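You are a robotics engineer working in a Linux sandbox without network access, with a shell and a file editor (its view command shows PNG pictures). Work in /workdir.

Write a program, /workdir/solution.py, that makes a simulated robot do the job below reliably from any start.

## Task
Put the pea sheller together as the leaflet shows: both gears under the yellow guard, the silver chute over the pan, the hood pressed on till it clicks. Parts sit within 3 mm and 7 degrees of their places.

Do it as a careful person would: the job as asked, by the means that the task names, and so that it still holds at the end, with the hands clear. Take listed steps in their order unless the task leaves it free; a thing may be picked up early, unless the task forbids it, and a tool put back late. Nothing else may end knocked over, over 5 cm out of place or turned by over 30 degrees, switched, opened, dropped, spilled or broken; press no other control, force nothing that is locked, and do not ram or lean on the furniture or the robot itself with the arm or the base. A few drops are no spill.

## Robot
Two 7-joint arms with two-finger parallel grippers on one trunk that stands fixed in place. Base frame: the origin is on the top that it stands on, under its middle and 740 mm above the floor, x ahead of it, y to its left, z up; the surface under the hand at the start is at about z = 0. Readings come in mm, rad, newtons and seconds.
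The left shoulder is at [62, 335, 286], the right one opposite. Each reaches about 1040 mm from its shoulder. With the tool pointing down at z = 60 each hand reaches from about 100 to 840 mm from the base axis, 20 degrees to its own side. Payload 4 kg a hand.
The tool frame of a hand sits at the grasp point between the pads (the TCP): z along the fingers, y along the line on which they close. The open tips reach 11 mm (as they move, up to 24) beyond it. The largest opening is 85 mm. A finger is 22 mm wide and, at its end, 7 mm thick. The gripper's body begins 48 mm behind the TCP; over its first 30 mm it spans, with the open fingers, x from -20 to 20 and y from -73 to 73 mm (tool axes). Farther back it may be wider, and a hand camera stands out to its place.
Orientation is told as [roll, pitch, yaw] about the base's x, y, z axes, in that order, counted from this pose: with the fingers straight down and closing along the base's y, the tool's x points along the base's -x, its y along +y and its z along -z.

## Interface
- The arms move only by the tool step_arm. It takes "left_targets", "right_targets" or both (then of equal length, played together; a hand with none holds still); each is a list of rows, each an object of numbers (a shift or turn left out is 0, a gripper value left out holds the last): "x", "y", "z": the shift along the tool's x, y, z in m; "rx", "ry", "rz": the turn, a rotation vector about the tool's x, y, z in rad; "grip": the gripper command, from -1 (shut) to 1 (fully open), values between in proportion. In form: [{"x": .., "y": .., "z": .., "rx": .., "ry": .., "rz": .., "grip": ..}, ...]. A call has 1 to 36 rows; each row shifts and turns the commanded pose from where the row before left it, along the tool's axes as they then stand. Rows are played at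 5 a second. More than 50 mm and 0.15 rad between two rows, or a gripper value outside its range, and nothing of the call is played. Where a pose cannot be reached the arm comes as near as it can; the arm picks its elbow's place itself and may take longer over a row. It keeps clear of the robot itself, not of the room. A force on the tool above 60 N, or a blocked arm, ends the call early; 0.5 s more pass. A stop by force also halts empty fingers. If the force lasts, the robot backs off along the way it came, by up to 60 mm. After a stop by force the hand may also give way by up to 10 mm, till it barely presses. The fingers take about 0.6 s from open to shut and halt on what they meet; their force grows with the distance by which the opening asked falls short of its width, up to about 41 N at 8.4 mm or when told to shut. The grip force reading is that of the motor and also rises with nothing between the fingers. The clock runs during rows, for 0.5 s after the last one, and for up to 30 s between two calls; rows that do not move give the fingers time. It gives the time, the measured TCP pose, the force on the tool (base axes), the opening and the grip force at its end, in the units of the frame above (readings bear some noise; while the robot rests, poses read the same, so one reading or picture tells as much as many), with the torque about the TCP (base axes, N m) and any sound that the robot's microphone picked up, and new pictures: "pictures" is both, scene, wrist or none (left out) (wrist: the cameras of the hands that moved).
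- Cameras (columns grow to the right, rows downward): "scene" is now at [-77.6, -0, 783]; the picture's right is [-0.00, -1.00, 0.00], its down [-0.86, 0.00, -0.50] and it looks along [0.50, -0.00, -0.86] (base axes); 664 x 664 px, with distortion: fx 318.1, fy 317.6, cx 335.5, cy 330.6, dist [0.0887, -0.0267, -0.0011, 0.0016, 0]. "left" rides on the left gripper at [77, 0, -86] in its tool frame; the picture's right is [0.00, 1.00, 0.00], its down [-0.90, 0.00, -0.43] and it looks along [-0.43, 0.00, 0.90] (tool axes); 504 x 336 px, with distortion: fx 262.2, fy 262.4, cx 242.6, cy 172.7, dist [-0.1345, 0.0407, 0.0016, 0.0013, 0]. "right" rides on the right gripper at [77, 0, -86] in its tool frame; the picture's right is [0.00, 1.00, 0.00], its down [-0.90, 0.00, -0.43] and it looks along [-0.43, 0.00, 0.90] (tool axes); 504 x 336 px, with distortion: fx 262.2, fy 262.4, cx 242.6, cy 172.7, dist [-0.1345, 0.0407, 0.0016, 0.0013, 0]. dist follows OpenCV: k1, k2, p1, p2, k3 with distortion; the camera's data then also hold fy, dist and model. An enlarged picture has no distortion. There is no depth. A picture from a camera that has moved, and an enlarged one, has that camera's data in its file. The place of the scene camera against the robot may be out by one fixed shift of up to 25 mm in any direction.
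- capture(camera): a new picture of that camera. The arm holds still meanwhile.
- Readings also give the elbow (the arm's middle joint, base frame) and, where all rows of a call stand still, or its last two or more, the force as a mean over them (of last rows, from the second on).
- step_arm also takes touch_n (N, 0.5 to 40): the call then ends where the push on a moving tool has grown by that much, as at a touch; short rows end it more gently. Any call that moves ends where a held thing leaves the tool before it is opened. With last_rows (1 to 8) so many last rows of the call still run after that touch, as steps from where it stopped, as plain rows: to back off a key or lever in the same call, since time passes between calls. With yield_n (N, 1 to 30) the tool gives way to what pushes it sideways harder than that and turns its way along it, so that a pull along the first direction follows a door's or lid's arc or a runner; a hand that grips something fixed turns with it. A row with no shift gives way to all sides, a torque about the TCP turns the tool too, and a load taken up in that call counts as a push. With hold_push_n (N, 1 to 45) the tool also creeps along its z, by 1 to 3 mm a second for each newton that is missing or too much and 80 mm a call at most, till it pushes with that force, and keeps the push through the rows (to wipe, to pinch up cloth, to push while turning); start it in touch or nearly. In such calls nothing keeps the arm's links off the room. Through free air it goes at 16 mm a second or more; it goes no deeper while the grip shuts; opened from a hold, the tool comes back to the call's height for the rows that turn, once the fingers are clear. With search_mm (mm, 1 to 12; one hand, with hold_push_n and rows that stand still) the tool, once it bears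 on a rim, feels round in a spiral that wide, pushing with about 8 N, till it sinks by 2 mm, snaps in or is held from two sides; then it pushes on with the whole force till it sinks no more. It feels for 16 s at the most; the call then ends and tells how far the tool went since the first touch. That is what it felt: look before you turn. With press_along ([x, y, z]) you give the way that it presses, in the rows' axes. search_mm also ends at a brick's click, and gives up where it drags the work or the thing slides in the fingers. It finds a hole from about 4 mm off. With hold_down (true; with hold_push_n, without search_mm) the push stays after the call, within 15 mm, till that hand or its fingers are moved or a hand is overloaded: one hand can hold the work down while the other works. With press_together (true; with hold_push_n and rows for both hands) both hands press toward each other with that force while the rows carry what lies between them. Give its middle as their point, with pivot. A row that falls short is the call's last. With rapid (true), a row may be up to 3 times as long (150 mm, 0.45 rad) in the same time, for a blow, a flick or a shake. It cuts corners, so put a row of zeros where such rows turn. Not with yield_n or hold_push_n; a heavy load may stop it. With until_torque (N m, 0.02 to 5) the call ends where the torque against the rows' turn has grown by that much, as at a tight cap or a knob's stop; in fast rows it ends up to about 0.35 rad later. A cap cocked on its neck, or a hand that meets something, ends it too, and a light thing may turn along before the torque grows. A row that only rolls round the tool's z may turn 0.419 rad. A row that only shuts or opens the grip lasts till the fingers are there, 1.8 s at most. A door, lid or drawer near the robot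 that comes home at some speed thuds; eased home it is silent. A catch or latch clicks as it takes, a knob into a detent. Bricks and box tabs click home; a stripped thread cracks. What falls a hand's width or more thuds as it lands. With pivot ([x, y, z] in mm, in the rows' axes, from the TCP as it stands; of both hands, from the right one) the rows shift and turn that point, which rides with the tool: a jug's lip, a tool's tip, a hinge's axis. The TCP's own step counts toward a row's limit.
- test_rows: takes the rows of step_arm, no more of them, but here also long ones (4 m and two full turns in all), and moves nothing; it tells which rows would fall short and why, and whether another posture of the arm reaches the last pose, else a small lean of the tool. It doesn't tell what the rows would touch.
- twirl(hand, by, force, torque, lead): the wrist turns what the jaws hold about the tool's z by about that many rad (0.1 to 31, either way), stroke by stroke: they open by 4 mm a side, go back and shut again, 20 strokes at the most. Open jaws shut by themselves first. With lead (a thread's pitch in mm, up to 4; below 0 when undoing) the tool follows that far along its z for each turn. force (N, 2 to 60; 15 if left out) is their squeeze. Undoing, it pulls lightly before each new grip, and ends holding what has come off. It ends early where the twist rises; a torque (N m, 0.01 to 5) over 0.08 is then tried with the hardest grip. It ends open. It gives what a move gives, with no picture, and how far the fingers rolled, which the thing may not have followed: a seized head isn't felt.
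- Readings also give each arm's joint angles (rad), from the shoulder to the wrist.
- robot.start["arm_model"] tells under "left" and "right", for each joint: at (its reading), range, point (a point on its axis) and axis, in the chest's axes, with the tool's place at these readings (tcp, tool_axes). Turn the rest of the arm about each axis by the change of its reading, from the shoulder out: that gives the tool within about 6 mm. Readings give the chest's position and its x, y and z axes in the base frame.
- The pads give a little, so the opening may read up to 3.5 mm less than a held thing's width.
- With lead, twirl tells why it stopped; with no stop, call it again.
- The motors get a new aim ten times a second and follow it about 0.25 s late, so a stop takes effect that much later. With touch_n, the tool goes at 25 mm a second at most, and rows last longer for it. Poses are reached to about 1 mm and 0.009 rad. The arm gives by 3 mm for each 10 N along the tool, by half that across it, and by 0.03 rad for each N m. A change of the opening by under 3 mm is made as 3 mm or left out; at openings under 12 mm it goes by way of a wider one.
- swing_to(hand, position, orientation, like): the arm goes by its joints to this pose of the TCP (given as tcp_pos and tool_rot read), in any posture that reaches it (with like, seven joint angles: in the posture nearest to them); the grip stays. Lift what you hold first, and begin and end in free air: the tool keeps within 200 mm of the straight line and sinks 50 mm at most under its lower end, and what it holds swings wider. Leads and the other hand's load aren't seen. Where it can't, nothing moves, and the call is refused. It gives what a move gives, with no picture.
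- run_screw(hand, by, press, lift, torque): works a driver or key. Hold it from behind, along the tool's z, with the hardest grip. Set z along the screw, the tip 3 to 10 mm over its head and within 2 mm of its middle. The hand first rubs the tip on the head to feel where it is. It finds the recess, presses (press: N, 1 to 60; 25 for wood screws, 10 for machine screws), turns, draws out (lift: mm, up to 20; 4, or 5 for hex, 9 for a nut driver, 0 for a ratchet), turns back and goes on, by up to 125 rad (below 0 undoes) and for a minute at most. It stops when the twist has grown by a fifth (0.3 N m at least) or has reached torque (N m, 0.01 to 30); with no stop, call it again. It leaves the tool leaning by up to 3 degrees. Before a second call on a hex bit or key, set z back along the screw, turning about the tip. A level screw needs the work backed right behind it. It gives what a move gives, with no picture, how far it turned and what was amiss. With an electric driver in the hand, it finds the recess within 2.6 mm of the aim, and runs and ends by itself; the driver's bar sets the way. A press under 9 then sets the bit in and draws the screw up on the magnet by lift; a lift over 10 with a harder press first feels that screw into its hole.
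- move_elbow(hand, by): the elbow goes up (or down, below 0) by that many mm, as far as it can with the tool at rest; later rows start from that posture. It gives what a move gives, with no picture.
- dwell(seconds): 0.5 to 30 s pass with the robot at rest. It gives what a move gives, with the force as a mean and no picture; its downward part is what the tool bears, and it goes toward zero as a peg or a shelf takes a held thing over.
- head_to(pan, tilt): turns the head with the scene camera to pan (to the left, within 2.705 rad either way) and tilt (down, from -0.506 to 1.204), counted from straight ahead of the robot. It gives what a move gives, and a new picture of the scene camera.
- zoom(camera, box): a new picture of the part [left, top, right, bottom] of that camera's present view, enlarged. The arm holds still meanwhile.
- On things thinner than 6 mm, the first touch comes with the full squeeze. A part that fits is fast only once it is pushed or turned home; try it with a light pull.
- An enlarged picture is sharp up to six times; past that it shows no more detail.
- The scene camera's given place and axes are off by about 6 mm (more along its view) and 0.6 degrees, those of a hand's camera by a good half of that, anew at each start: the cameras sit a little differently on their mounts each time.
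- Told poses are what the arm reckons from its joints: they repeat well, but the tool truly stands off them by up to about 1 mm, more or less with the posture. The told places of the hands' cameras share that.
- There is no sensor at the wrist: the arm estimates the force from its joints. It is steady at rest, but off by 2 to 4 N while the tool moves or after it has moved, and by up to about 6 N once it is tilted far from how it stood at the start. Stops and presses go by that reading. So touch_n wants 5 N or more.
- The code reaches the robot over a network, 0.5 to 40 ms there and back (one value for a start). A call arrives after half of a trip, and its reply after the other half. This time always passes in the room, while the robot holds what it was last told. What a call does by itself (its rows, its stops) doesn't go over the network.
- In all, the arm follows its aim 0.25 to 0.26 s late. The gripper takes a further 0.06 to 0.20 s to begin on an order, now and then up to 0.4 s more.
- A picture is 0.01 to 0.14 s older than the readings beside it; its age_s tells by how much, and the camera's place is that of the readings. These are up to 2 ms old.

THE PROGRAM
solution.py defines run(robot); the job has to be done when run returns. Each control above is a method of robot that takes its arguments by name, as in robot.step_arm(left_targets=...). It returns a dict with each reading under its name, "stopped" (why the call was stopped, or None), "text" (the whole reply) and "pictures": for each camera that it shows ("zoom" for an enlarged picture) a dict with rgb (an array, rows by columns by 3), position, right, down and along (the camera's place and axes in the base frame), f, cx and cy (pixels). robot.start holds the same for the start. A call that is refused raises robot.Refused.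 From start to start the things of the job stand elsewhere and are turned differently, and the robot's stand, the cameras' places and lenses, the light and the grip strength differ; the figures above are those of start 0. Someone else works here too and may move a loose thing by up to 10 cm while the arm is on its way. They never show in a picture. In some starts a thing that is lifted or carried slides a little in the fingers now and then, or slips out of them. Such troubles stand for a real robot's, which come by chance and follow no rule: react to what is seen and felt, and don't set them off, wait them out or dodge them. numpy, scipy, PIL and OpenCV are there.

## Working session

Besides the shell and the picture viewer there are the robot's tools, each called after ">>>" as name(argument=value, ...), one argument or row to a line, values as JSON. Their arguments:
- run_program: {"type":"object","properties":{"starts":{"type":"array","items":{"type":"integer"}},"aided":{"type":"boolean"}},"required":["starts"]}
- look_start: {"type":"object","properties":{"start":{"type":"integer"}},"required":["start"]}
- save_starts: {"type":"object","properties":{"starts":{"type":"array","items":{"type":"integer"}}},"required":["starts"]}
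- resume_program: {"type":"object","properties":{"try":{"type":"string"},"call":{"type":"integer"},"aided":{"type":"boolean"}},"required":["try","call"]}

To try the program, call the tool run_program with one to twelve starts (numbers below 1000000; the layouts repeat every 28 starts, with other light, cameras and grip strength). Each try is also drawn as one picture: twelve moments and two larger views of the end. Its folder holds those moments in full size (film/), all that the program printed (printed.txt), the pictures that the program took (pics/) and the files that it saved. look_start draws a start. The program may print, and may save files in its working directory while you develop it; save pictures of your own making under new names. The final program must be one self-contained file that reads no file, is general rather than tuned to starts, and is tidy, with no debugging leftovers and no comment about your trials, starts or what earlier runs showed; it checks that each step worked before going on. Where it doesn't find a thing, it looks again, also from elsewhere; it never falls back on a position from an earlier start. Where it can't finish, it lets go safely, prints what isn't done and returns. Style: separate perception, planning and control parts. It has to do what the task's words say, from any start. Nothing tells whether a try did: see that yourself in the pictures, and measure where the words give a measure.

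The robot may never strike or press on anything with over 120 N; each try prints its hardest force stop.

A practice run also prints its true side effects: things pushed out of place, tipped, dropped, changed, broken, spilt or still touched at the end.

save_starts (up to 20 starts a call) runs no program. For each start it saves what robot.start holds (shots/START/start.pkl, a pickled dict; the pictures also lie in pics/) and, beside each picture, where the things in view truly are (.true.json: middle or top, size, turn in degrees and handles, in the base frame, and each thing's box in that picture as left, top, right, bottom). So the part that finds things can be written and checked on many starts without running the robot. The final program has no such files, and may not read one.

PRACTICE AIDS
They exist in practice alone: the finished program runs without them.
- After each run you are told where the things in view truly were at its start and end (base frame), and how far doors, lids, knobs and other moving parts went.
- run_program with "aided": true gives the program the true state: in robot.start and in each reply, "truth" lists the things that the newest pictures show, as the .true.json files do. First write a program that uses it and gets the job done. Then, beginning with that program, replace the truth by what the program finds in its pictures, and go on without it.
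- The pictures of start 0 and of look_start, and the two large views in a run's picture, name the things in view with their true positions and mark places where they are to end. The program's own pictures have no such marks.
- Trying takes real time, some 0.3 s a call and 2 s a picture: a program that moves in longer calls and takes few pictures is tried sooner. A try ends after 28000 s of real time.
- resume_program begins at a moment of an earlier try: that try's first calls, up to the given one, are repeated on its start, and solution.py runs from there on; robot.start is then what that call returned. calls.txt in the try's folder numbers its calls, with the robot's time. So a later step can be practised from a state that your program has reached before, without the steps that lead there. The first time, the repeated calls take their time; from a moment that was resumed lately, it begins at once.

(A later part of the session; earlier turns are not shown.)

```bash
cd /workdir; cat src/40_planning.py
```

```text
# =============================================================================================
# Planning: the arms' geometry, grasps and routes
# =============================================================================================

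HANDS = ('left', 'right')
TOOL_DOWN = np.diag([-1., 1., -1.])
LIMB_RADIUS = 48.0


@functools.cache
def draw_limb(length):
    angles = np.arange(8) * np.pi / 4
    return Shape([Prism(2, np.c_[np.cos(angles), np.sin(angles)] * (LIMB_RADIUS + 3), -40, length + 40)], 40)


class Chain:
    """The joints of one arm, from the robot's own model of it."""

    def __init__(self, model, chest):
        self.zero, self.limits = np.array(model['at']), np.array(model['range'])
        self.points, self.axes = apply(chest, model['point']), unit(np.array(model['axis']) @ chest[:3, :3].T)
        self.tool = chest @ pose(model['tcp'], Rotation.from_matrix(np.transpose(model['tool_axes'])).as_matrix())
        self.cross = np.array([np.cross(np.eye(3), axis) for axis in self.axes])
        self.shoulder = np.r_[self.points[0, :2], self.points[1, 2]]
        self.side = np.sign(self.shoulder[1])
        self.wrist = apply(inverse(self.tool), self.points[5])
        self.span = np.linalg.norm(np.diff(self.points[[1, 3, 5]], axis=0), axis=1).sum()

    def forward(self, joints):
        """The tool's pose, and a point and the direction of each joint's axis."""
        angles = (joints - self.zero)[:, None, None]
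        links = np.tile(np.eye(4), (7, 1, 1))
        links[:, :3, :3] += np.sin(angles) * self.cross + (1 - np.cos(angles)) * self.cross @ self.cross
        links[:, :3, 3] = self.points - np.einsum('nij,nj->ni', links[:, :3, :3], self.points)
        for k in range(1, 7):
            links[k] = links[k - 1] @ links[k]
        points = np.einsum('nij,nj->ni', links[:, :3, :3], self.points) + links[:, :3, 3]
        return links[6] @ self.tool, points, np.einsum('nij,nj->ni', links[:, :3, :3], self.axes)

    def follow(self, joints, goal):
        """The joints after a short move to a pose, made with the least motion as the robot makes it;
        None if the pose is out of reach that way."""
        for _ in range(25):
            tool, points, axes = self.forward(joints)
            error = np.r_[(goal[:3, 3] - tool[:3, 3]) / 1000, cv2.Rodrigues(goal[:3, :3] @ tool[:3, :3].T)[0][:, 0]]
            if np.abs(error).max() < 5e-4:
                return joints
            jacobian = np.vstack([np.cross(axes, tool[:3, 3] - points).T / 1000, axes.T])
            for _ in range(2):
                step = jacobian.T @ np.linalg.solve(jacobian @ jacobian.T + 2e-5 * np.eye(6), error)
                stopped = np.where(step > 0, joints >= self.limits[:, 1], joints <= self.limits[:, 0])
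                if not stopped.any():
                    break
                jacobian[:, stopped] = 0
            joints = np.clip(joints + step * min(1, .12 / np.abs(step).max()), *self.limits.T)
        return None

    def bearing(self, point):
        """The angle from straight ahead at which a point lies from the shoulder, toward the other arm."""
        return -self.side * np.arctan2(*(point - self.shoulder)[1::-1])

    def facing(self, point):
        """A plain posture, elbow up, toward a point."""
        return np.array([self.bearing(point), .6, 0, 1.5, 0, 1, 0])

    def roll_after(self, joints, spin, goal):
        """About where the last joint stands once the hand has gone to a goal, spinning so far about the upright."""
        swing = self.bearing(apply(goal, self.wrist)) - self.bearing(self.skeleton(joints)[3])
        return joints[6] - swing - self.side * spin

    def slack(self, joints):
        """How far the joint that is nearest to its end still is from it."""
        return np.min(np.abs(joints[:, None] - self.limits))

    def skeleton(self, joints):
        """Foot, shoulder, elbow, wrist and the back of the hand."""
        tool, points, _ = self.forward(joints)
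        return np.array([self.shoulder * (1, 1, 0), self.shoulder, points[3], points[5], apply(tool, -180 * Z)])

    def bodies(self, joints, width, blur):
        """The whole arm with its hand."""
        bones = self.skeleton(joints)
        limbs = [Body(draw_limb(round(np.linalg.norm(b - a), -1)), pose(a, rotation_between(Z, unit(b - a))), blur)
                 for a, b in zip(bones, bones[1:])]
        return limbs + [Body(draw_hand(round(width)), self.forward(joints)[0], blur)]


@dataclass(eq=False)
class Thing(Body):
    kind: Kind = None


def thing_at(kind, at):
    return Thing(kind.shape, at, kind=kind)


class Bench:
    """What is known of the table and of the things on it."""

    def __init__(self, spots):
        self.frame = None
        self.loose, self.seated = [], []
        self.ground = [spot[:2] for spot in spots]

    def bodies(self, but=None):
        return [body for body in (self.frame, *self.loose, *self.seated) if body not in (None, but)]

    def add(self, kind, at):
        thing = thing_at(kind, at)
        self.loose.append(thing)
        self.ground.append(thing.centre[:2])

    def known(self, kind):
        return [thing for thing in self.loose if thing.kind is kind]

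    def missing(self, kind):
        return kind.count - sum(thing.kind is kind for thing in self.loose + self.seated)

    def on_board(self, points):
        local, board = apply(inverse(self.frame.pose), points), FRAME.shape
        return np.all((local[..., :2] > board.lo[:2]) & (local[..., :2] < board.hi[:2]), axis=-1)


def depth_within(corners, points):
    """How far the points lie inside the convex outline of these corners on the table."""
    sides = convex_sides(tuple(map(tuple, corners)))
    return -np.max(points[:, :2] @ sides[:, :2].T + sides[:, 2], axis=1)


@functools.lru_cache(8)
def convex_sides(corners):
    return ConvexHull(corners).equations


@dataclass(eq=False)
class Grasp:
    pinch: Pinch
    closing: np.ndarray     # the tool's pose in the part's axes as the jaws begin to close
    held: np.ndarray        # the same once the part has turned square with the pads
    cost: float


@dataclass(eq=False)
class Load:
    kind: Kind
    grip: np.ndarray        # the part's pose in the tool's axes
    width: float


@dataclass(eq=False)
class Transfer:
    """How to bring a thing to its seat or, where that can't be done at once, to a better place on the table."""
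    arm: object
    thing: Thing
    grasp: Grasp
    opening: float
    path: list              # from where the hand is to where it looks at the thing
    target: np.ndarray
    final: bool


def grasps_of(kind, down):
    """All grasps of a part that lies with that side down."""
    floor = np.max(kind.shape.verts @ down)
    for pinch in kind.pinches:
        if abs(pinch.axis @ down) > .2:
            continue
        point = np.array(pinch.point, float)
        sink = unit(down - pinch.axis * (pinch.axis @ down))
        depth = min(pinch.depth, floor - point @ down - 3.2)
        for side, tilt, skew in itertools.product(SIDES, np.radians(np.arange(-66, 67, 11)), pinch.skews):
            across = side * pinch.axis
            ahead = np.cross(across, sink)
            along = sink * np.cos(tilt) + ahead * np.sin(tilt)
            tips = point + sink * (depth - 11 * abs(np.sin(tilt))) + ahead * 7 * np.sin(tilt)
            held = pose(tips - along * tip_reach(pinch.width), np.c_[np.cross(across, along), across, along])
            cost = pinch.cost + 1.2 * abs(tilt) + 3 * abs(skew)
            yield Grasp(pinch, turned_about(held, point, down * skew), held, cost)


def lean_of(tool):
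    return np.arccos(np.clip(-tool[2, 2], -1, 1))


def spin_between(a, b):
    """The turn about the upright that takes one pose nearest to the other."""
    change = b[:3, :3] @ a[:3, :3].T
    return np.arctan2(change[1, 0] - change[0, 1], change[0, 0] + change[1, 1])


def backed(tool, distance):
    return tool @ pose(-distance * Z)


def between(start, goal, longest, widest=.14):
    """Poses along the straight way to the goal, no more than so far and so wide apart."""
    count = int(np.ceil(max(1, gap_between(start, goal) / longest, angle_between(start, goal) / widest)))
    return [part_way(start, goal, share) for share in np.arange(1, count + 1) / count]


def crossing(corners, start, goal, spin):
    """Waypoints along a line through the corners, on which the tool spins about the upright as it tilts."""
    tilt = rotvec_of(start[:3, :3].T @ turn(-Z * spin) @ goal[:3, :3])
    lengths = np.cumsum(np.r_[0, np.linalg.norm(np.diff(corners, axis=0), axis=1) + 1])
    knots = lengths / lengths[-1]
    count = max(1, int(np.ceil((abs(spin) + np.linalg.norm(tilt)) / .8)))
    return [pose([np.interp(share, knots, column) for column in np.transpose(corners)],
                 turn(Z * spin * share) @ start[:3, :3] @ turn(tilt * share))
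            for share in np.unique(np.round(np.r_[knots, np.arange(count) / count], 3))]


@functools.cache
def feelers(shape, most):
    """Points that stand for a shape in tests for collisions."""
    return np.vstack([shape.verts, thinned(shape.points, most), thinned(shape.skin, most)])


def hand_points(width, load, most):
    points = feelers(draw_hand(round(width)), most)
    return np.vstack([points, apply(load.grip, feelers(load.kind.shape, most))]) if load else points


LOOK_BACK = 90.0        # how far short of a grasp the hand stops to look
HOVER = 14.0            # how far above the mouth of its seat a part is looked at


class Planner:
    """Finds grasps and routes that keep clear of all that is known. 'confirm' asks the robot about a path."""

    def __init__(self, arms, bench, confirm):
        self.arms, self.bench, self.confirm = arms, bench, confirm
        self.air = [point[:2] for arm in arms for joints in (arm.joints, arm.ready)
                    for point in arm.chain.skeleton(joints)]

    def obstacles(self, arm, but=None, parked=True):
        """All that an arm has to keep clear of, with the other arm parked or where it now is."""
        other, = (other for other in self.arms if other is not arm)
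        return self.bench.bodies(but) + (other.parked if parked else other.bodies()) + [Body(HEAD_POST, np.eye(4))]

    @staticmethod
    def hand_clearance(tool, width, obstacles, load=None, most=1500):
        points = apply(tool, hand_points(width, load, most))
        lo, hi = points.min(0), points.max(0)
        return min([lo[2], 20.0] + [body.clearance(points) for body in obstacles if body.near(lo - 20, hi + 20)])

    def overhang(self, bones):
        """How far an arm sticks out of the space that is known to be free of walls."""
        return -depth_within(self.air + self.bench.ground, bones).min()

    def limbs_clear(self, arm, joints, obstacles):
        bones = arm.chain.skeleton(joints)[1:]
        balls = np.vstack([np.linspace(a, b, 8) for a, b in zip(bones, bones[1:])])[2:]
        lo, hi = balls.min(0) - 80, balls.max(0) + 80
        overhang = self.overhang(bones)
        return (lo[2] > -15 and (overhang < 70 or overhang < self.overhang(arm.chain.skeleton(arm.joints)) + 10)
                and all(body.clearance(balls, LIMB_RADIUS) > 8 for body in obstacles if body.near(lo, hi)))

    def can_hold(self, arm, tool, obstacles):
        """Whether the arm, elbow up, has room to hold its hand at a pose."""
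        joints = arm.chain.follow(arm.chain.facing(tool[:3, 3]), tool)
        return joints is not None and self.limbs_clear(arm, joints, obstacles)

    def trace(self, arm, joints, waypoints, obstacles, width=None, load=None, margin=0.0):
        """The joints after a path, or None if it is out of reach or blocked. Without a width the hand isn't tested."""
        for start, goal in zip(waypoints, waypoints[1:]):
            for tool in between(start, goal, 30, .15):
                slack, joints = arm.chain.slack(joints), arm.chain.follow(joints, tool)
                if joints is None or arm.chain.slack(joints) < .03 < slack or not self.limbs_clear(arm, joints, obstacles):
                    return None
                if width is not None and self.hand_clearance(tool, width, obstacles + [arm.foot], load, 150) < margin:
                    return None
        return joints

    def routes(self, arm, joints, start, goal, obstacles, width, load=None):
        """Ways through free air, each with the joints at its end: up, across and down, the lowest first."""
        if gap_between(start, goal) < 45 and angle_between(start, goal) < .5:
            end = self.trace(arm, joints, [start, goal], obstacles, width, None, 1)
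            if end is not None:
                yield [goal], end
        hang = max(-np.min(hand_points(width, load, 150) @ tool[2, :3]) for tool in (start, goal))
        spin = spin_between(start, goal)
        spins = sorted((spin, spin - np.copysign(2 * np.pi, spin)),
                       key=lambda turning: abs(arm.chain.roll_after(joints, turning, goal)) // 2.8 + abs(turning) / 7)
        for turning, detour, height in itertools.product(spins, (False, True), (105, 172, 290)):
            if abs(arm.chain.roll_after(joints, turning, goal)) > 3.9:
                continue
            up, over = (shifted(tool, Z * max(0, height + hang - tool[2, 3])) for tool in (start, goal))
            hub = np.r_[350, .3 * arm.chain.shoulder[1], max(up[2, 3], over[2, 3])]
            across = crossing([up[:3, 3]] + [hub] * detour + [over[:3, 3]], start, goal, turning)
            end = self.trace(arm, joints, [start, up], obstacles)
            if end is not None:
                end = self.trace(arm, end, across, obstacles, width, load, 15)
            if end is not None:
                end = self.trace(arm, end, [over, goal], obstacles, width, load, 2)
            if end is not None and np.all(np.abs(end[::2]) < arm.chain.limits[::2, 1] - .15):
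                yield across + [goal], end

    def route(self, arm, goal):
        """A way from where the hand is to a pose, or None."""
        obstacles = self.obstacles(arm, parked=False)
        for path, _ in self.routes(arm, arm.joints, arm.tool, goal, obstacles, arm.width, arm.load):
            if self.confirm(arm, path):
                return path
        return None

    def way_out(self, arm):
        """A straight way to where the joints can swing freely back to their usual posture, or None."""
        obstacles = self.obstacles(arm, parked=False)
        for rise, share in itertools.product((220, 140, 70, 0), (0, .3)):
            up = shifted(arm.tool, Z * rise)
            path = [up, shifted(up, (arm.home - up)[:3, 3] * share)]
            joints = self.trace(arm, arm.joints, [arm.tool] + path, obstacles)
            if joints is not None and self.confirm(arm, path) and all(
                    self.limbs_clear(arm, posture, obstacles)
                    and self.hand_clearance(arm.chain.forward(posture)[0], arm.width, obstacles, arm.load, 150) > 15
                    for posture in np.linspace(joints, arm.ready, 25)):
                return path
        return None

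    @staticmethod
    def strain(arm, tool):
        """A cost for a pose that rises toward the ends of the arm's reach."""
        reach = np.linalg.norm(apply(tool, arm.chain.wrist) - arm.chain.shoulder)
        if not 258 < reach < arm.chain.span - 8:
            return np.inf
        return reach / 1500 + max(0, 310 - reach) / 100 + max(0, reach - arm.chain.span + 50) / 40

    def opening_for(self, arm, thing, grasp):
        """How wide to open for a grasp, or None if there is no room for it."""
        obstacles = self.obstacles(arm, thing)
        tool, width = thing.pose @ grasp.closing, grasp.pinch.width
        if not self.can_hold(arm, tool, obstacles):
            return None
        obstacles.append(arm.foot)
        askew = angle_between(grasp.closing, grasp.held)
        if self.hand_clearance(tool, width, obstacles) < 1.5:
            return None
        if askew > .05:
            squared = apply(tool @ inverse(grasp.held), feelers(thing.shape, 150))
            if min(body.clearance(squared) for body in obstacles) < 2:
                return None
        for spare, margin in ((22, 2.5), (14, 2.5), (8, 1.5)):
            opening = min(85, width + spare + 40 * askew)
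            ways = (tool, backed(tool, 25), backed(tool, 55), shifted(tool, 30 * Z), shifted(tool, 70 * Z))
            if (self.hand_clearance(tool, opening, [thing]) > 1.5
                    and all(self.hand_clearance(at, opening, obstacles) > margin for at in ways)):
                return opening
        return None

    def picks(self, things):
        """All grasps of these things that are within reach, with their costs."""
        for thing in things:
            down, thing.pose = thing.kind.down_of(thing.pose)
            for grasp, arm in itertools.product(grasps_of(thing.kind, down), self.arms):
                tool = thing.pose @ grasp.closing
                cost = grasp.cost + self.strain(arm, tool) + .08 * abs(spin_between(arm.tool, tool))
                if cost < np.inf:
                    at_hand = gap_between(arm.tool, backed(tool, LOOK_BACK)) < 30
                    yield cost - .4 * at_hand, arm, thing, grasp

    def seat_poses(self, step):
        return [self.bench.frame.pose @ pose(step.seat) @ way for way in step.turns]

    def can_seat(self, arm, step, target, held, width):
        """Whether the hand has room to set a part at its seat and to let go of it."""
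        tool = shifted(target @ held, Z * step.drop)
        obstacles = [self.bench.frame, *self.bench.seated]
        return (self.strain(arm, tool) < np.inf
                and all(self.hand_clearance(shifted(tool, Z * up), width + spare, obstacles) > .8
                        for up, spare in ((0, 0), (0, 8), (12, 8), (30, 8))))

    def carry(self, arm, thing, grasp, opening, target, hover, final):
        """A transfer by this grasp, if the arm can make all of it."""
        tool, load = thing.pose @ grasp.closing, Load(thing.kind, inverse(grasp.held), grasp.pinch.width)
        look, lifted, end = backed(tool, LOOK_BACK), shifted(tool, 25 * Z), target @ grasp.held
        above, others = shifted(end, Z * hover), self.obstacles(arm, thing)
        if not self.can_hold(arm, end, others):
            return None
        for path, joints in itertools.islice(self.routes(arm, arm.joints, arm.tool, look, others + [thing], opening), 2):
            joints = self.trace(arm, joints, [look, tool, lifted], others)
            if joints is None:
                continue
            for onward, last in itertools.islice(self.routes(arm, joints, lifted, above, others, load.width, load), 2):
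                if (self.trace(arm, last, [above, end], others) is not None
                        and self.confirm(arm, path + [tool] + onward + [end])):
                    return Transfer(arm, thing, grasp, opening, path, target, final)
        return None

    def direct(self, step, picks):
        """A transfer straight into the frame."""
        options = []
        for (cost, arm, thing, grasp), target in itertools.product(picks, self.seat_poses(step)):
            tool = target @ grasp.held
            if lean_of(tool) < step.lean:
                cost += lean_of(tool) + self.strain(arm, tool) + .08 * abs(spin_between(thing.pose @ grasp.held, tool))
                options.append((cost, arm, thing, grasp, target))
        for _, arm, thing, grasp, target in sorted(options, key=lambda option: option[0]):
            if self.can_seat(arm, step, target, grasp.held, grasp.pinch.width):
                opening = self.opening_for(arm, thing, grasp)
                hover = step.mouth + HOVER - step.seat[2]
                transfer = opening and self.carry(arm, thing, grasp, opening, target, hover, True)
                if transfer:
                    return transfer
        return None

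    def spots(self, arm, load, down, near, but=None, drop=0.0):
        """Free places on the table where the hand can lay its load that side down, letting it fall by no more
        than 'drop', and take it again from above."""
        kind, held = load.kind, inverse(load.grip)
        height = max(0, 2 - self.hand_clearance(kind.resting(down, 0, 0, 0) @ held, load.width, []))
        if height > drop:
            return
        grid = np.stack(np.meshgrid(np.arange(140, 720, 35), np.arange(-490, 500, 35)), axis=-1).reshape(-1, 2)
        reach = np.min([np.linalg.norm(grid - other.chain.shoulder[:2], axis=1) for other in self.arms], axis=0)
        inside = depth_within(self.bench.ground, grid) > .6 * kind.shape.radius
        grid = grid[inside & (reach > 290) & (reach < 650)]
        obstacles = self.obstacles(arm, but) + [arm.foot]
        easiest = sorted(grasps_of(kind, down), key=lambda grasp: grasp.cost)[:2]
        for x, y in grid[np.argsort(np.linalg.norm(grid - near[:2, 3], axis=1))]:
            if min(body.clearance(np.array([(x, y, 10.)]), 18) for body in obstacles) < 20:
                continue
            poses = [kind.resting(down, x, y, yaw, height) for yaw in np.arange(12) * np.pi / 6]
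            for at in sorted(poses, key=lambda at: angle_between(at @ held, near)):
                points = apply(at, feelers(kind.shape, 150))
                if (self.strain(arm, at @ held) < .6 and min(body.clearance(points) for body in obstacles) > 18
                        and self.hand_clearance(shifted(at @ held, 12 * Z), load.width + 20, obstacles, most=150) > 10
                        and self.hand_clearance(at @ held, load.width + 20, obstacles, most=150) > 1.5
                        and any(self.hand_clearance(shifted(at @ grasp.held, 5 * Z), 85, obstacles, most=150) > 8
                                for grasp in easiest)):
                    yield at

    def indirect(self, picks):
        """A transfer to a place on the table from which the part is easier to take, turned upright if it isn't."""
        options = []
        for cost, arm, thing, grasp in picks:
            kind, now = thing.kind, thing.kind.down_of(thing.pose)[0]
            for down, twin in itertools.product(kind.downs, kind.twins):
                tool = kind.resting(down, 0, 0, 0) @ twin @ grasp.held
                gain = kind.readiness(down) - kind.readiness(now)
                if abs(tool[2, 1]) < .2 and lean_of(tool) < 1.2 and (gain > .3 or down is now):
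                    options.append((cost + lean_of(tool) - 6 * gain, arm, thing, grasp, down, twin))
        for _, arm, thing, grasp, down, twin in sorted(options, key=lambda option: option[0]):
            opening = self.opening_for(arm, thing, grasp)
            if opening:
                load = Load(thing.kind, inverse(twin @ grasp.held), grasp.pinch.width)
                for spot in itertools.islice(self.spots(arm, load, down, thing.pose @ grasp.closing, thing), 0, 12, 4):
                    transfer = self.carry(arm, thing, grasp, opening, spot @ twin, 25, False)
                    if transfer:
                        return transfer
        return None

    def transfer(self, step, things):
        picks = list(self.picks(things))
        return self.direct(step, picks) or self.indirect(picks)

    @staticmethod
    def lookouts(arm, target, distance, bearings):
        """Poses from which the hand's camera looks at a point, turned by these angles from its shoulder's line."""
        toward = np.arctan2(*(target - arm.chain.shoulder)[1::-1])
        for bearing, tilt in bearings:
            tool = pose(rotation=turn(Z * (toward + bearing * arm.chain.side)) @ TOOL_DOWN @ turn(Y * tilt))
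            yield shifted(tool, target - apply(tool @ arm.mount, distance * Z))
```

```bash
cd /workdir; cat src/50_control.py
```

```text
# =============================================================================================
# Control: the arms and the cameras
# =============================================================================================

def tool_pose(position, angles):
    return pose(position, Rotation.from_euler('xyz', angles).as_matrix() @ TOOL_DOWN)


def camera_pose(picture):
    axes = np.c_[picture['right'], picture['down'], picture['along']]
    return pose(picture['position'], Rotation.from_matrix(axes).as_matrix())


class Arm:
    """One arm: what was last read of it, and what it holds."""

    def __init__(self, name, start):
        self.name = name
        self.chain = Chain(start['arm_model'][name], pose(start['chest position'], np.transpose(start['chest axes'])))
        self.ready = np.array([.1, .1, 0, 1.1, 0, 1.65, 1.57])
        self.home = self.chain.forward(self.ready)[0]
        self.parked = self.chain.bodies(self.ready, 85, 8)
        self.foot = self.parked[0]
        self.load = None
        self.bias = np.zeros(3)     # from where the joints say that the tool is, to where it is
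        self.read(start)
        self.aim = self.tool
        self.mount = inverse(self.tool) @ camera_pose(start['pictures'][name])

    def read(self, reply):
        self.tool = tool_pose(self.bias + reply[f'{self.name}_tcp_pos'], reply[f'{self.name}_tool_rot'])
        self.joints = np.array(reply[f'{self.name}_joint angles'], float)
        self.width = float(np.clip(reply[f'{self.name}_gripper_width'], 0, 85))
        self.force = np.array(reply[f'{self.name}_force'], float)
        self._bodies = None

    def sent_to(self, aim):
        """Keep track of the commanded pose, from which rows count. It isn't told, but each call ends close to it."""
        close = gap_between(aim, self.tool) < 2.5 and angle_between(aim, self.tool) < .025
        self.aim = part_way(aim, self.tool, .15 if close else 1)

    def correct(self, shift):
        """From now on, take the tool to be that far across the table from where it was thought to be."""
        shift = shift * (1, 1, 0)
        self.bias, self.tool, self.aim = self.bias + shift, shifted(self.tool, shift), shifted(self.aim, shift)

    @property
    def at_home(self):
        return gap_between(self.tool, self.home) < 15

    def bodies(self):
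        self._bodies = self._bodies or self.chain.bodies(self.joints, self.width, 8)
        return self._bodies

    def hand(self):
        return Body(draw_hand(round(self.load.width if self.load else self.width)), self.tool, .8)

    def held(self):
        return Body(self.load.kind.shape, self.tool @ self.load.grip, 1)


class Rig:
    """The robot's controls, in poses instead of rows."""

    def __init__(self, robot):
        self.robot = robot
        self.arms = [Arm(name, robot.start) for name in HANDS]
        self.heard = ''

    def call(self, control, **arguments):
        reply = getattr(self.robot, control)(**arguments)
        for arm in self.arms:
            if f'{arm.name}_tcp_pos' in reply:
                arm.read(reply)
        self.heard += str(reply.get('heard') or '')
        return reply

    @staticmethod
    def rows(start, poses):
        steps = [inverse(a) @ b for a, b in zip([start] + poses, poses)]
        return [dict(zip(('x', 'y', 'z', 'rx', 'ry', 'rz'), map(float, np.r_[step[:3, 3] / 1000, rotvec_of(step)])))
                for step in steps]

    def reaches(self, arm, waypoints):
        """Whether the robot says that the arm can follow a path once the other one is parked."""
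        try:
            reply = self.robot.test_rows(**{f'{arm.name}_targets': self.rows(arm.aim, waypoints[:36])})
        except self.robot.Refused:
            return False
        in_the_way = 'other arm' in reply['text'] and not all(other.at_home for other in self.arms if other is not arm)
        return in_the_way or 'fall short' not in reply['text']

    def play(self, arm, poses, **options):
        """Go through the poses, one a row; whether that ended unhindered."""
        for first in range(0, len(poses), 36):
            batch = poses[first:first + 36]
            stopped = self.call('step_arm', **{f'{arm.name}_targets': self.rows(arm.aim, batch)}, **options)['stopped']
            arm.sent_to(arm.tool if stopped else batch[-1])
            if stopped:
                return False
        return True

    def travel(self, arm, waypoints, stride=47):
        """Go along straight lines through free air, halting at corners; whether the hand got there."""
        poses, ends = [], [arm.aim] + waypoints
        for index, (start, goal) in enumerate(zip(ends, waypoints)):
            if gap_between(start, goal) > .02 or angle_between(start, goal) > .001:
                poses += between(start, goal, stride)
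                onward = ends[min(index + 2, len(waypoints))] - goal
                if gap_between(start, goal) > 8 and unit((goal - start)[:3, 3]) @ unit(onward[:3, 3]) < .8:
                    poses.append(goal)
        return (self.play(arm, poses or waypoints[-1:])
                and gap_between(arm.tool, waypoints[-1]) < 6 and angle_between(arm.tool, waypoints[-1]) < .05)

    def settle(self, arm):
        """Swing the joints back to their usual posture, with the hand at home."""
        angles = Rotation.from_matrix(arm.home[:3, :3] @ TOOL_DOWN.T).as_euler('xyz')
        with contextlib.suppress(self.robot.Refused):
            self.call('swing_to', hand=arm.name, position=(arm.home[:3, 3] - arm.bias).tolist(),
                      orientation=angles.tolist(), like=arm.ready.tolist())
            arm.sent_to(arm.home)

    def feel(self, arm, goal, stride, touch):
        """Go slowly to a pose, and stop if the push on the tool grows by 'touch' newtons."""
        return self.play(arm, between(arm.aim, goal, stride), touch_n=touch)

    def set_jaws(self, arm, width):
        self.call('step_arm', **{f'{arm.name}_targets': [{'grip': float(np.clip(width / 42.5 - 1, -1, 1))}]})

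    def open_to(self, arm, width):
        if abs(arm.width - width) > 3:
            self.set_jaws(arm, width)

    def probe(self, arm):
        """With a part caught on a rim, feel round in a spiral until it sinks."""
        self.call('step_arm', **{f'{arm.name}_targets': [{'z': 0.0}] * 5}, hold_push_n=12, search_mm=4,
                  press_along=(-arm.tool[2, :3]).tolist())
        arm.sent_to(arm.tool)

    def press(self, arm, newtons):
        """Push along the tool with that force. The arm gives, so the commanded pose then lies well past the tool."""
        self.call('step_arm', **{f'{arm.name}_targets': [{'z': 0.0}] * 12}, hold_push_n=newtons)
        arm.sent_to(arm.tool)

    def heard_click(self):
        return 'click' in self.heard or 'snap' in self.heard


class Cameras:
    """Takes enlarged pictures, with each camera's pose corrected by what has been learnt of its error."""

    def __init__(self, rig, bench):
        self.rig, self.bench = rig, bench
        self.lenses = rig.robot.start['pictures']
        self.errors = {name: np.eye(4) for name in self.lenses}

    def frame_of(self, name, camera, points):
        """The box in a camera's plain picture that holds these points."""
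        lens = self.lenses[name]
        local = apply(inverse(camera @ self.errors[name]), points)
        flat = np.clip(local[:, :2] / np.maximum(local[:, 2:], 1), -1.1, 1.1)
        squared = np.sum(flat ** 2, axis=1, keepdims=True)
        first, second = lens.get('dist', (0, 0))[:2]
        pixels = flat * (1 + first * squared + second * squared ** 2) * lens['f'] + (lens['cx'], lens['cy'])
        size = np.array(lens['rgb'].shape[1::-1])
        lo, hi = np.clip(pixels.min(0), 0, size), np.clip(pixels.max(0), 0, size)
        extent = size * np.clip(np.max((hi - lo) / size), .22, 1)
        corner = np.clip((lo + hi - extent) / 2, 0, size - extent)
        return corner, extent

    def take(self, name, corner, extent, hiders):
        size = np.tile(self.lenses[name]['rgb'].shape[1::-1], 2)
        frame = np.clip(np.r_[corner, corner + extent], 0, size)
        picture = self.rig.call('zoom', camera=name, box=[int(side) for side in frame])['pictures']['zoom']
        bias = sum(arm.bias for arm in self.rig.arms if arm.name == name)
        return View(picture['rgb'], picture['f'], (picture['cx'], picture['cy']),
                    shifted(camera_pose(picture), bias) @ self.errors[name], hiders)

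    def tiled(self, name, corner, extent, hiders):
        return stitched([self.take(name, corner + extent / 2 * np.array(tile) - 4, extent / 2 + 8, hiders)
                         for tile in itertools.product((0, 1), repeat=2)])

    def robot_bodies(self, but=None):
        return [Body(HEAD_POST, np.eye(4), 4)] + [body for arm in self.rig.arms if arm is not but for body in arm.bodies()]

    def overview(self):
        """The whole table, as the scene camera sees it."""
        corners = np.array([(x, y, 0) for x in (-40, 1090) for y in (-560, 520)])
        return self.tiled('scene', *self.frame_of('scene', camera_pose(self.lenses['scene']), corners), self.robot_bodies())

    def all_round(self, arm):
        """All that a hand's camera sees."""
        size = np.array(self.lenses[arm.name]['rgb'].shape[1::-1])
        return self.tiled(arm.name, np.zeros(2), size, self.robot_bodies(arm) + [arm.foot, arm.hand()])

    def close_up(self, arm, points, margin, but=None):
        """The space round these points, as a hand's camera sees it."""
        around = (np.asarray(points)[:, None] + margin * np.vstack([np.eye(3), -np.eye(3)])).reshape(-1, 3)
        hiders = [arm.hand(), Body(HEAD_POST, np.eye(4), 2), arm.foot, *self.bench.bodies(but)]
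        return self.take(arm.name, *self.frame_of(arm.name, arm.tool @ arm.mount, around), hiders)
```

```bash
cd /workdir; cat src/60_job.py
```

```text
# =============================================================================================
# The job
# =============================================================================================

class Setback(Exception):
    """Something went wrong that another attempt may mend."""


class Stuck(Exception):
    """The job can't go on."""


class Mover:
    """Takes the hands from place to place, and notices when that fails."""

    def __init__(self, rig, planner):
        self.rig, self.planner = rig, planner

    @staticmethod
    def check_load(arm):
        if arm.load and arm.width < arm.load.width - 4.2:
            name, arm.load = arm.load.kind.name, None
            raise Setback(f'the {name} slipped out of the fingers')

    def follow(self, arm, path, stride=47):
        arrived = self.rig.travel(arm, path, stride)
        self.check_load(arm)
        if not arrived:
            raise Setback(f'the {arm.name} hand fell short of where it was sent')

    def try_going(self, arm, goals):
        """Go to the first of these poses to which there is a way; that pose, or None."""
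        for goal in goals:
            path = self.planner.route(arm, goal)
            if path:
                self.follow(arm, path)
                return goal
        return None

    def go(self, arm, *goals):
        """Go to one of these poses, if need be by way of home; that pose."""
        goal = self.try_going(arm, goals)
        if goal is None and not arm.at_home:
            self.park(arm)
            goal = self.try_going(arm, goals)
        if goal is None:
            raise Setback(f'the {arm.name} hand has no clear way')
        return goal

    def park(self, arm):
        if arm.at_home:
            return
        path = self.planner.route(arm, arm.home) or self.planner.way_out(arm)
        if not path:
            raise Setback(f'the {arm.name} hand has no clear way home')
        self.follow(arm, path)
        if not arm.at_home or np.abs(arm.joints - arm.ready).max() > .6:
            self.rig.settle(arm)
            self.check_load(arm)

    def clear_way_for(self, arm):
        for other in self.rig.arms:
            if other is not arm:
                self.park(other)


class Scout:
    """Finds out where things are, and keeps the bench's record of them true."""

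    def __init__(self, mover, cameras, bench):
        self.mover, self.planner, self.arms = mover, mover.planner, mover.rig.arms
        self.cameras, self.bench = cameras, bench
        self.calibrated = []
        self.mirages = []       # the kind and the place of each sighting that a closer look disproved

    def in_reach(self, points):
        reach = np.min([np.linalg.norm(points[:, :2] - arm.chain.shoulder[:2], axis=1) for arm in self.arms], axis=0)
        return (reach < 1080) & (points[:, 0] > -80)

    def overview(self):
        for arm in self.arms:
            self.mover.park(arm)
        return self.cameras.overview()

    def first_views(self):
        """The table as the head sees it, and then as each hand does from high above."""
        yield self.overview()
        for arm in self.arms:
            self.mover.clear_way_for(arm)
            ahead = np.array([450, .3 * arm.chain.shoulder[1], 0])
            if self.mover.try_going(arm, self.planner.lookouts(arm, ahead, 520, [(1.6, 0), (.4, 0)])) is not None:
                yield self.cameras.all_round(arm)

    def find_frame(self):
        for view in self.first_views():
            self.find_leaflet(view)
            for at in discover(view, FRAME, 1, self.in_reach, FRAME.downs):
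                self.bench.frame = Body(FRAME.shape, planar(*at[:2, 3], yaw_of(at)))
                self.bench.ground += list(apply(self.bench.frame.pose, FRAME.shape.prisms[0].verts)[:, :2])
                return True
        raise Setback('the frame is not in sight')

    def find_leaflet(self, view):
        at = discover_leaflet(view, self.in_reach)
        if at is not None:
            self.bench.loose = [thing for thing in self.bench.loose if thing.kind is not LEAFLET]
            self.bench.loose.append(Thing(LEAFLET.shape, planar(*at[:2, 3], yaw_of(at)), 8, LEAFLET))

    def calibrate(self, arm):
        """Look at the frame from all sides, to learn where it is and how the hand's camera sits on its mount."""
        frame, views = self.bench.frame, []
        self.mover.clear_way_for(arm)
        for bearing, tilt in ((.5, 0), (1.6, .3), (2.7, -.2), (3.8, .1)):
            bearings = itertools.product((bearing, bearing - .35, bearing + .35), (tilt, tilt - .3, tilt + .3))
            if self.mover.try_going(arm, self.planner.lookouts(arm, apply(frame.pose, 75 * Z), 290, bearings)) is None:
                continue
            views.append(self.cameras.close_up(arm, [apply(frame.pose, 70 * Z)], 135, but=frame))
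            if not self.calibrated and len(views) == 1:
                seen = locate_near(views[0], FRAME, frame.pose, 50)
                if seen.score < SURE:
                    views.clear()
                    continue
                correction = planar(*seen.pose[:2, 3], yaw_of(seen.pose)) @ inverse(frame.pose)
                for body in self.bench.bodies():
                    body.pose = correction @ body.pose
        spread = (2, 2, .3, .002, .002, .003) if self.calibrated else (6, 6, .3, .002, .002, .03)
        at, error, score = calibrate(views, frame.pose, spread) if len(views) > 1 else (None, None, 0)
        if score < SURE:
            raise Setback(f"the {arm.name} hand's camera could not be checked against the frame")
        self.cameras.errors[arm.name] = self.cameras.errors[arm.name] @ error
        if not self.calibrated:
            frame.pose = at
        arm.correct((frame.pose - at)[:3, 3])
        self.calibrated.append(arm)
        return True

    def correct_overview(self, view):
        """Correct the scene camera's pose by where it shows the frame."""
        frame = self.bench.frame.pose
        view.hiders += self.bench.seated
        seen = locate_near(view, FRAME, frame, 50)
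        if seen.score > SURE - .15:
            error = inverse(view.camera) @ frame @ inverse(seen.pose) @ view.camera
            self.cameras.errors['scene'] = self.cameras.errors['scene'] @ error
            view.camera = view.camera @ error
        view.hiders.append(Body(FRAME.shape, frame, 2))

    def take_stock(self, view):
        """Check the known things against a view, and look in it for those that are missing."""
        view.hiders += self.bench.known(LEAFLET)
        for kind in (REST, *PARTS):
            for thing in self.bench.known(kind):
                seen = refine(view, kind.shape, thing.pose, lying_spread(kind), 3)
                if seen.shown > .6 and seen.score < SURE - .08:
                    self.bench.loose.remove(thing)
                else:
                    view.hiders.append(Body(kind.shape, thing.pose, 4))
            self.look_for(view, kind, [down for down in kind.downs if kind.readiness(down) > .99])

    def look_for(self, view, kind, downs, floor=0.0):
        def allowed(points):
            fooled = sum(np.linalg.norm(points[:, :2] - spot[:2], axis=1) < 25
                         for other, spot in self.mirages if other is kind)
            return (fooled < 2) & self.in_reach(points) & (self.bench.on_board(points) == (floor > 0))
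        if self.bench.missing(kind) > 0:
            for at in discover(view, kind, self.bench.missing(kind), allowed, downs, floor):
                self.bench.add(kind, at)

    def survey(self):
        view = self.overview()
        self.correct_overview(view)
        self.find_leaflet(view)
        self.take_stock(view)
        return view

    def search(self, view, kinds, looks):
        """Find the missing parts of these kinds, lying in any way: in an overview, and then with the hands'
        cameras, hidden places first."""
        grid = np.stack(np.meshgrid(np.arange(0, 1060, 30.), np.arange(-600, 500, 30.), 20.), axis=-1).reshape(-1, 3)
        grid = grid[self.in_reach(grid) & (depth_within(self.bench.ground, grid) > -110)]
        grid = grid[[min(body.clearance(point[None]) for body in view.hiders) > 0 for point in grid]]
        need = np.where(view.shows(grid), .1, 1)
        for looks_left in range(looks, -1, -1):
            for kind, floor in itertools.product(kinds, (0, BOARD_TOP)):
                self.look_for(view, kind, kind.downs, floor)
            if not any(self.bench.missing(kind) for kind in kinds):
                return
            if looks_left:
                arm, seen = self.go_looking(grid, need)
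                need[seen] *= .15
                view = self.cameras.all_round(arm)
                view.hiders += [self.bench.frame, *self.bench.seated]
                self.take_stock(view)
        self.mirages.clear()

    def go_looking(self, grid, need):
        """Take a hand to where it sees the most of the points that need a look; the arm, and those points."""
        options, bodies = [], self.bench.bodies() + [Body(HEAD_POST, np.eye(4))] + [arm.foot for arm in self.arms]
        for arm, target in itertools.product(self.arms, thinned(grid[need > .5 * need.max()], 12)):
            for tool in self.planner.lookouts(arm, target, 330, [(.4, 0), (1.6, 0), (3.1, 0), (3.1, .6)]):
                local = apply(inverse(tool @ arm.mount), grid)
                seen = np.all(np.abs(local[:, :2]) < local[:, 2:] * (.75, .45), axis=1) & (local[:, 2] < 520)
                if self.planner.strain(arm, tool) < np.inf and seen.any():
                    seen[seen] = in_sight(grid[seen], apply(tool, arm.mount[:3, 3]), bodies)
                    options.append((need[seen].sum(), arm, tool, seen))
        for _, arm, tool, seen in sorted(options, key=lambda option: -option[0]):
            self.mover.clear_way_for(arm)
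            if self.mover.try_going(arm, [tool]) is not None:
                return arm, seen
        raise Setback('there is nowhere left to look from')

    def look_closely(self, arm, thing):
        """Find a thing exactly, from a hand that stands before it."""
        kind = thing.kind
        view = self.cameras.close_up(arm, apply(thing.pose, kind.shape.verts), 24, but=thing)
        seen = locate_near(view, kind, thing.pose, 20)
        if seen.score < SURE + .08 or likelihood(kind, seen) < seen.score:
            other = locate_lying(view, kind, thing.centre, 24, kind.downs, BOARD_TOP * self.bench.on_board(thing.centre))
            seen = max(seen, other, key=lambda sighting: likelihood(kind, sighting))
        if seen.score < SURE:
            self.bench.loose.remove(thing)
            self.mirages.append((kind, thing.centre))
            raise Setback(f'the {kind.name} is not where it was seen')
        thing.pose = seen.pose

    def check_grip(self, arm, also=()):
        """See how the part sits in the fingers; the view in which that was seen, with some other points."""
        load = arm.load
        view = self.cameras.close_up(arm, np.vstack([apply(arm.held().pose, load.kind.shape.verts), *also]), 14)
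        seen = locate_held(view, load.kind, arm.tool, load.grip)
        if seen.score < SURE - .1:
            raise Setback(f'the {load.kind.name} is not seen in the fingers')
        load.grip = inverse(arm.tool) @ seen.pose
        view.hiders.append(arm.held())
        return view

    def check_aim(self, arm, step):
        """See the held part and its seat in one picture, and correct the arm's reckoning by it."""
        frame = self.bench.frame
        seat = apply(frame.pose, step.seat)
        view = self.check_grip(arm, [seat + 45 * way for way in (X, -X, Y, -Y)])
        view.hiders.remove(frame)
        seen = refine(view, FRAME.shape, frame.pose, (1.5, 1.5, .4, .002, .002, .003), 2.6)
        if seen.shown > .1 and seen.score > SURE * ramp(seen.shown, .05, .3):
            arm.correct(seat - apply(seen.pose, step.seat))

    def face(self, arm, points):
        """Take a hand to where its camera sees the most of these points."""
        bodies = self.bench.bodies()
        tools = self.planner.lookouts(arm, points.mean(0), 230, itertools.product(np.arange(8) * np.pi / 4, (0, .35)))
        self.mover.clear_way_for(arm)
        self.mover.go(arm, *sorted(tools, key=lambda at: -in_sight(points, apply(at, arm.mount[:3, 3]), bodies).sum()))

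    def check_seat(self, arm, step, felt):
        """Whether a step's part is in its seat; one that is caught above it counts as loose again. If it was
        just 'felt' to go home, the first look is from where the hand is, and that decides what pictures can't."""
        seat, shape = self.bench.frame.pose @ pose(step.seat), step.kind.shape
        for from_here in (True, False) if felt else (False,):
            if not from_here:
                self.face(arm, apply(seat, thinned(shape.points, 150)))
            seen = locate_seated(self.cameras.close_up(arm, apply(seat, shape.verts), 20), step.kind, seat)
            home = np.linalg.norm(apply(seen.pose, shape.middle) - apply(seat, shape.middle)) < 4.5
            if home and seen.score > SURE - .08:
                break
        else:
            if seen.score > SURE + .15:
                self.bench.add(step.kind, seen.pose)
            if seen.score > SURE + .15 or not felt:
                return False
        self.bench.seated.append(thing_at(step.kind, seat))
        return True


class Job:
    """Handles the parts, step by step."""

    def __init__(self, robot):
        self.rig = Rig(robot)
        self.arms = self.rig.arms
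        self.bench = Bench([arm.chain.shoulder for arm in self.arms])
        self.planner = Planner(self.arms, self.bench, self.rig.reaches)
        self.mover = Mover(self.rig, self.planner)
        self.scout = Scout(self.mover, Cameras(self.rig, self.bench), self.bench)
        self.over_seat = None       # the arm that last took a part to the frame, until that part is accounted for

    def approach(self, step):
        """Bring a hand before a part and find it exactly; how to go on from there."""
        things = self.bench.known(step.kind)
        things = [thing for thing in things if self.bench.on_board(thing.centre)] or things
        for _ in range(4):
            transfer = self.planner.transfer(step, things)
            if transfer is None:
                raise Setback(f'there is no way to take the {step.kind.name}')
            arm, things = transfer.arm, [transfer.thing]
            self.mover.clear_way_for(arm)
            self.rig.open_to(arm, transfer.opening)
            self.mover.follow(arm, transfer.path)
            self.scout.look_closely(arm, transfer.thing)
            transfer = self.planner.transfer(step, things)
            if transfer and transfer.arm is arm and len(transfer.path) == 1:
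                return transfer
        raise Setback(f'the {step.kind.name} could not be come at')

    def pick(self, transfer):
        arm, thing, grasp = transfer.arm, transfer.thing, transfer.grasp
        tool, width = thing.pose @ grasp.closing, grasp.pinch.width
        self.rig.open_to(arm, transfer.opening)
        self.mover.follow(arm, [backed(tool, LOOK_BACK - 15)], 30)
        if not self.rig.feel(arm, tool, 5, 8):
            self.rig.travel(arm, [backed(tool, LOOK_BACK)], 15)
            raise Setback(f'the fingers touched something at the {thing.kind.name}')
        self.rig.set_jaws(arm, width - thing.kind.squeeze)
        if not width - 4 < arm.width < width + 2.5:
            self.rig.set_jaws(arm, transfer.opening)
            self.rig.travel(arm, [backed(tool, LOOK_BACK)], 15)
            raise Setback(f'the fingers did not close on the {thing.kind.name}')
        self.bench.loose.remove(thing)
        arm.load = Load(thing.kind, inverse(grasp.held), width)
        self.mover.follow(arm, [shifted(arm.tool, 25 * Z)], 10)

    def release(self, arm, spare, rise):
        """Open by that much and go straight up."""
        self.rig.set_jaws(arm, arm.load.width + spare)
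        arm.load = None
        self.rig.travel(arm, [shifted(arm.tool, 15 * Z), shifted(arm.tool, rise * Z)], 20)

    def lay_down(self, arm, spot):
        kind = arm.load.kind
        self.mover.go(arm, shifted(spot @ inverse(arm.load.grip), 25 * Z))
        with contextlib.suppress(Setback):
            self.scout.check_grip(arm)
        tool = spot @ inverse(arm.load.grip)
        if angle_between(tool, arm.tool) < .5 and self.planner.hand_clearance(tool, arm.load.width, []) > 1:
            self.mover.follow(arm, [shifted(tool, 15 * Z)], 20)
        lowest = min(apply(arm.held().pose, kind.shape.verts)[:, 2].min() + 1,
                     apply(arm.tool, arm.hand().shape.verts)[:, 2].min() - 1)
        self.rig.feel(arm, shifted(arm.tool, -Z * lowest), 3, 7)
        self.mover.check_load(arm)
        self.release(arm, 20, 60)
        self.bench.add(kind, shifted(spot, -Z * apply(spot, kind.shape.verts)[:, 2].min()))

    def put_back(self, arm):
        """Lay down what the hand holds, wherever there is room."""
        load = arm.load
        down, at = load.kind.down_of(arm.held().pose)
        load.grip = inverse(arm.tool) @ at
        for _ in range(2):
            for spot in itertools.islice(self.planner.spots(arm, load, down, arm.tool, drop=20), 0, 90, 3):
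                if self.planner.route(arm, shifted(spot @ inverse(load.grip), 25 * Z)):
                    return self.lay_down(arm, spot)
            self.mover.park(arm)
        raise Setback(f'there is no room to lay the {load.kind.name} down')

    def line_up(self, arm, step):
        """Hold the part right over its seat; the tool's pose when the part is seated."""
        hover = Z * (step.mouth + HOVER - step.seat[2])
        for _ in range(5):
            self.scout.check_aim(arm, step)
            held = inverse(arm.load.grip)
            target = min(self.planner.seat_poses(step), key=lambda at: angle_between(at @ held, arm.tool))
            if step.kind in (CRANK, PLAIN):
                roll = rotvec_of((target @ held)[:3, :3] @ arm.tool[:3, :3].T) @ target[:3, 0]
                target = target @ pose(rotation=turn(-X * roll))
            tool = target @ held
            if not self.planner.can_seat(arm, step, target, held, arm.load.width):
                raise Setback(f'the {step.kind.name} sits badly in the fingers')
            if gap_between(shifted(tool, hover), arm.tool) < 5 and angle_between(tool, arm.tool) < .07:
                return tool
            self.mover.go(arm, shifted(tool, hover))
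        raise Setback(f"the {step.kind.name} won't keep still in the fingers")

    def lower(self, arm, step, tool):
        """Lower the part by feel; whether it got down to its seat."""
        def short():
            self.mover.check_load(arm)
            return arm.tool[2, 3] - tool[2, 3] - step.drop > 2.5
        self.rig.feel(arm, shifted(tool, Z * (step.drop or -1)), 3.5, 11)
        for _ in range(2):
            if short() and not step.drop:
                self.rig.probe(arm)
        return not short()

    def insert(self, arm, step, target):
        depth = step.mouth - step.seat[2]
        self.mover.go(arm, shifted(target @ inverse(arm.load.grip), Z * (depth + HOVER)))
        for offset in ((0, 0), (0, 0), (1.2, 0), (-1.2, 0)):
            tool = shifted(self.line_up(arm, step), self.bench.frame.pose[:3, :2] @ offset)
            self.mover.follow(arm, [shifted(tool, Z * (depth + 4))], 8)
            if self.lower(arm, step, tool):
                return self.release(arm, 8, max(depth + 35, 60))
            self.mover.follow(arm, [shifted(arm.tool, Z * (depth + HOVER - (arm.tool - tool)[2, 3]))], 10)
        raise Setback(f"the {step.kind.name} doesn't go down into its seat")

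    def place(self, step):
        """Take a part to its seat, or to a better place on the table; whether it is then seated."""
        astray, self.over_seat = self.over_seat, None
        if astray and self.bench.missing(step.kind) and self.scout.check_seat(astray, step, False):
            return True
        if self.bench.missing(step.kind):
            self.scout.search(self.scout.survey(), [step.kind], 10)
        if not self.bench.known(step.kind):
            raise Setback(f'no {step.kind.name} is to be found')
        transfer = self.approach(step)
        self.pick(transfer)
        if not transfer.final:
            self.lay_down(transfer.arm, transfer.target)
            return False
        self.over_seat, self.rig.heard = transfer.arm, ''
        self.insert(transfer.arm, step, transfer.target)
        seated = self.scout.check_seat(transfer.arm, step, True)
        self.over_seat = None
        if not seated:
            raise Setback(f'the {step.kind.name} is caught above its seat')
        return True

    def press_home(self, step):
        """Press on the hood's handle with shut fingertips, harder and harder, until it clicks."""
        arm, frame = min(self.arms, key=lambda arm: arm.at_home), self.bench.frame.pose
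        top = apply(frame, step.seat + Z * (HOOD.shape.hi[2] + tip_reach(0)))
        tools = [pose(top + 25 * Z, frame[:3, :3] @ turn(Z * k * np.pi / 2) @ TOOL_DOWN) for k in range(4)]
        self.rig.set_jaws(arm, 0)
        above = self.mover.go(arm, *sorted(tools, key=lambda tool: abs(spin_between(arm.tool, tool))))
        self.rig.feel(arm, shifted(above, -28 * Z), 3, 6)
        if abs(arm.tool[2, 3] - top[2]) < 4:
            for newtons in (15, 25, 35, 45):
                if not self.rig.heard_click():
                    self.rig.press(arm, newtons)
            if not self.rig.heard_click():
                self.rig.play(arm, between(arm.aim, shifted(arm.aim, -4.5 * Z), 1))
        self.rig.travel(arm, [shifted(arm.tool, 85 * Z)], 15)
        self.rig.set_jaws(arm, 50)
        if not self.rig.heard_click():
            self.bench.loose.append(self.bench.seated.pop())
            raise Setback('the hood did not click')

    def attempt(self, step):
        """Make one move toward doing a step; whether the step is then done."""
        if len(self.bench.seated) == STEPS.index(step) and not self.place(step):
            return False
        if step.kind is HOOD and not self.rig.heard_click():
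            self.press_home(step)
        return True

    def recover(self):
        for arm in self.arms:
            if arm.load:
                self.put_back(arm)
        if self.scout.calibrated:
            self.scout.survey()

    def persist(self, tries, action, *arguments):
        """Repeat an action until it says that it is done, recovering from setbacks."""
        trouble = None
        for _ in range(tries):
            try:
                if trouble:
                    self.recover()
                trouble = None
                if action(*arguments):
                    return
            except Setback as setback:
                print(f'Setback: {setback}.')
                trouble = setback
        raise Stuck(trouble or 'it takes too many moves')

    def prepare(self):
        self.persist(2, self.scout.find_frame)
        for arm in self.arms:
            self.persist(3, self.scout.calibrate, arm)
        with contextlib.suppress(Setback):
            self.scout.search(self.scout.survey(), PARTS, 4)

    def fit(self, step):
        self.persist(10, self.attempt, step)

    def wind_up(self):
        """Lay down whatever is still held, and take the hands away."""
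        for arm in sorted(self.arms, key=lambda arm: arm.at_home):
            for _ in range(3):
                with contextlib.suppress(Setback):
                    if arm.load:
                        self.put_back(arm)
                    self.mover.park(arm)


def run(robot):
    job, steps = Job(robot), list(STEPS)
    try:
        job.prepare()
        while steps:
            job.fit(steps[0])
            steps.pop(0)
    except Stuck as trouble:
        print(f'Stopped, as {trouble}. Not in place:', ', '.join(step.kind.name for step in steps))
    job.wind_up()
    if not steps:
        print('The pea sheller is put together, and its hood has clicked.')
```

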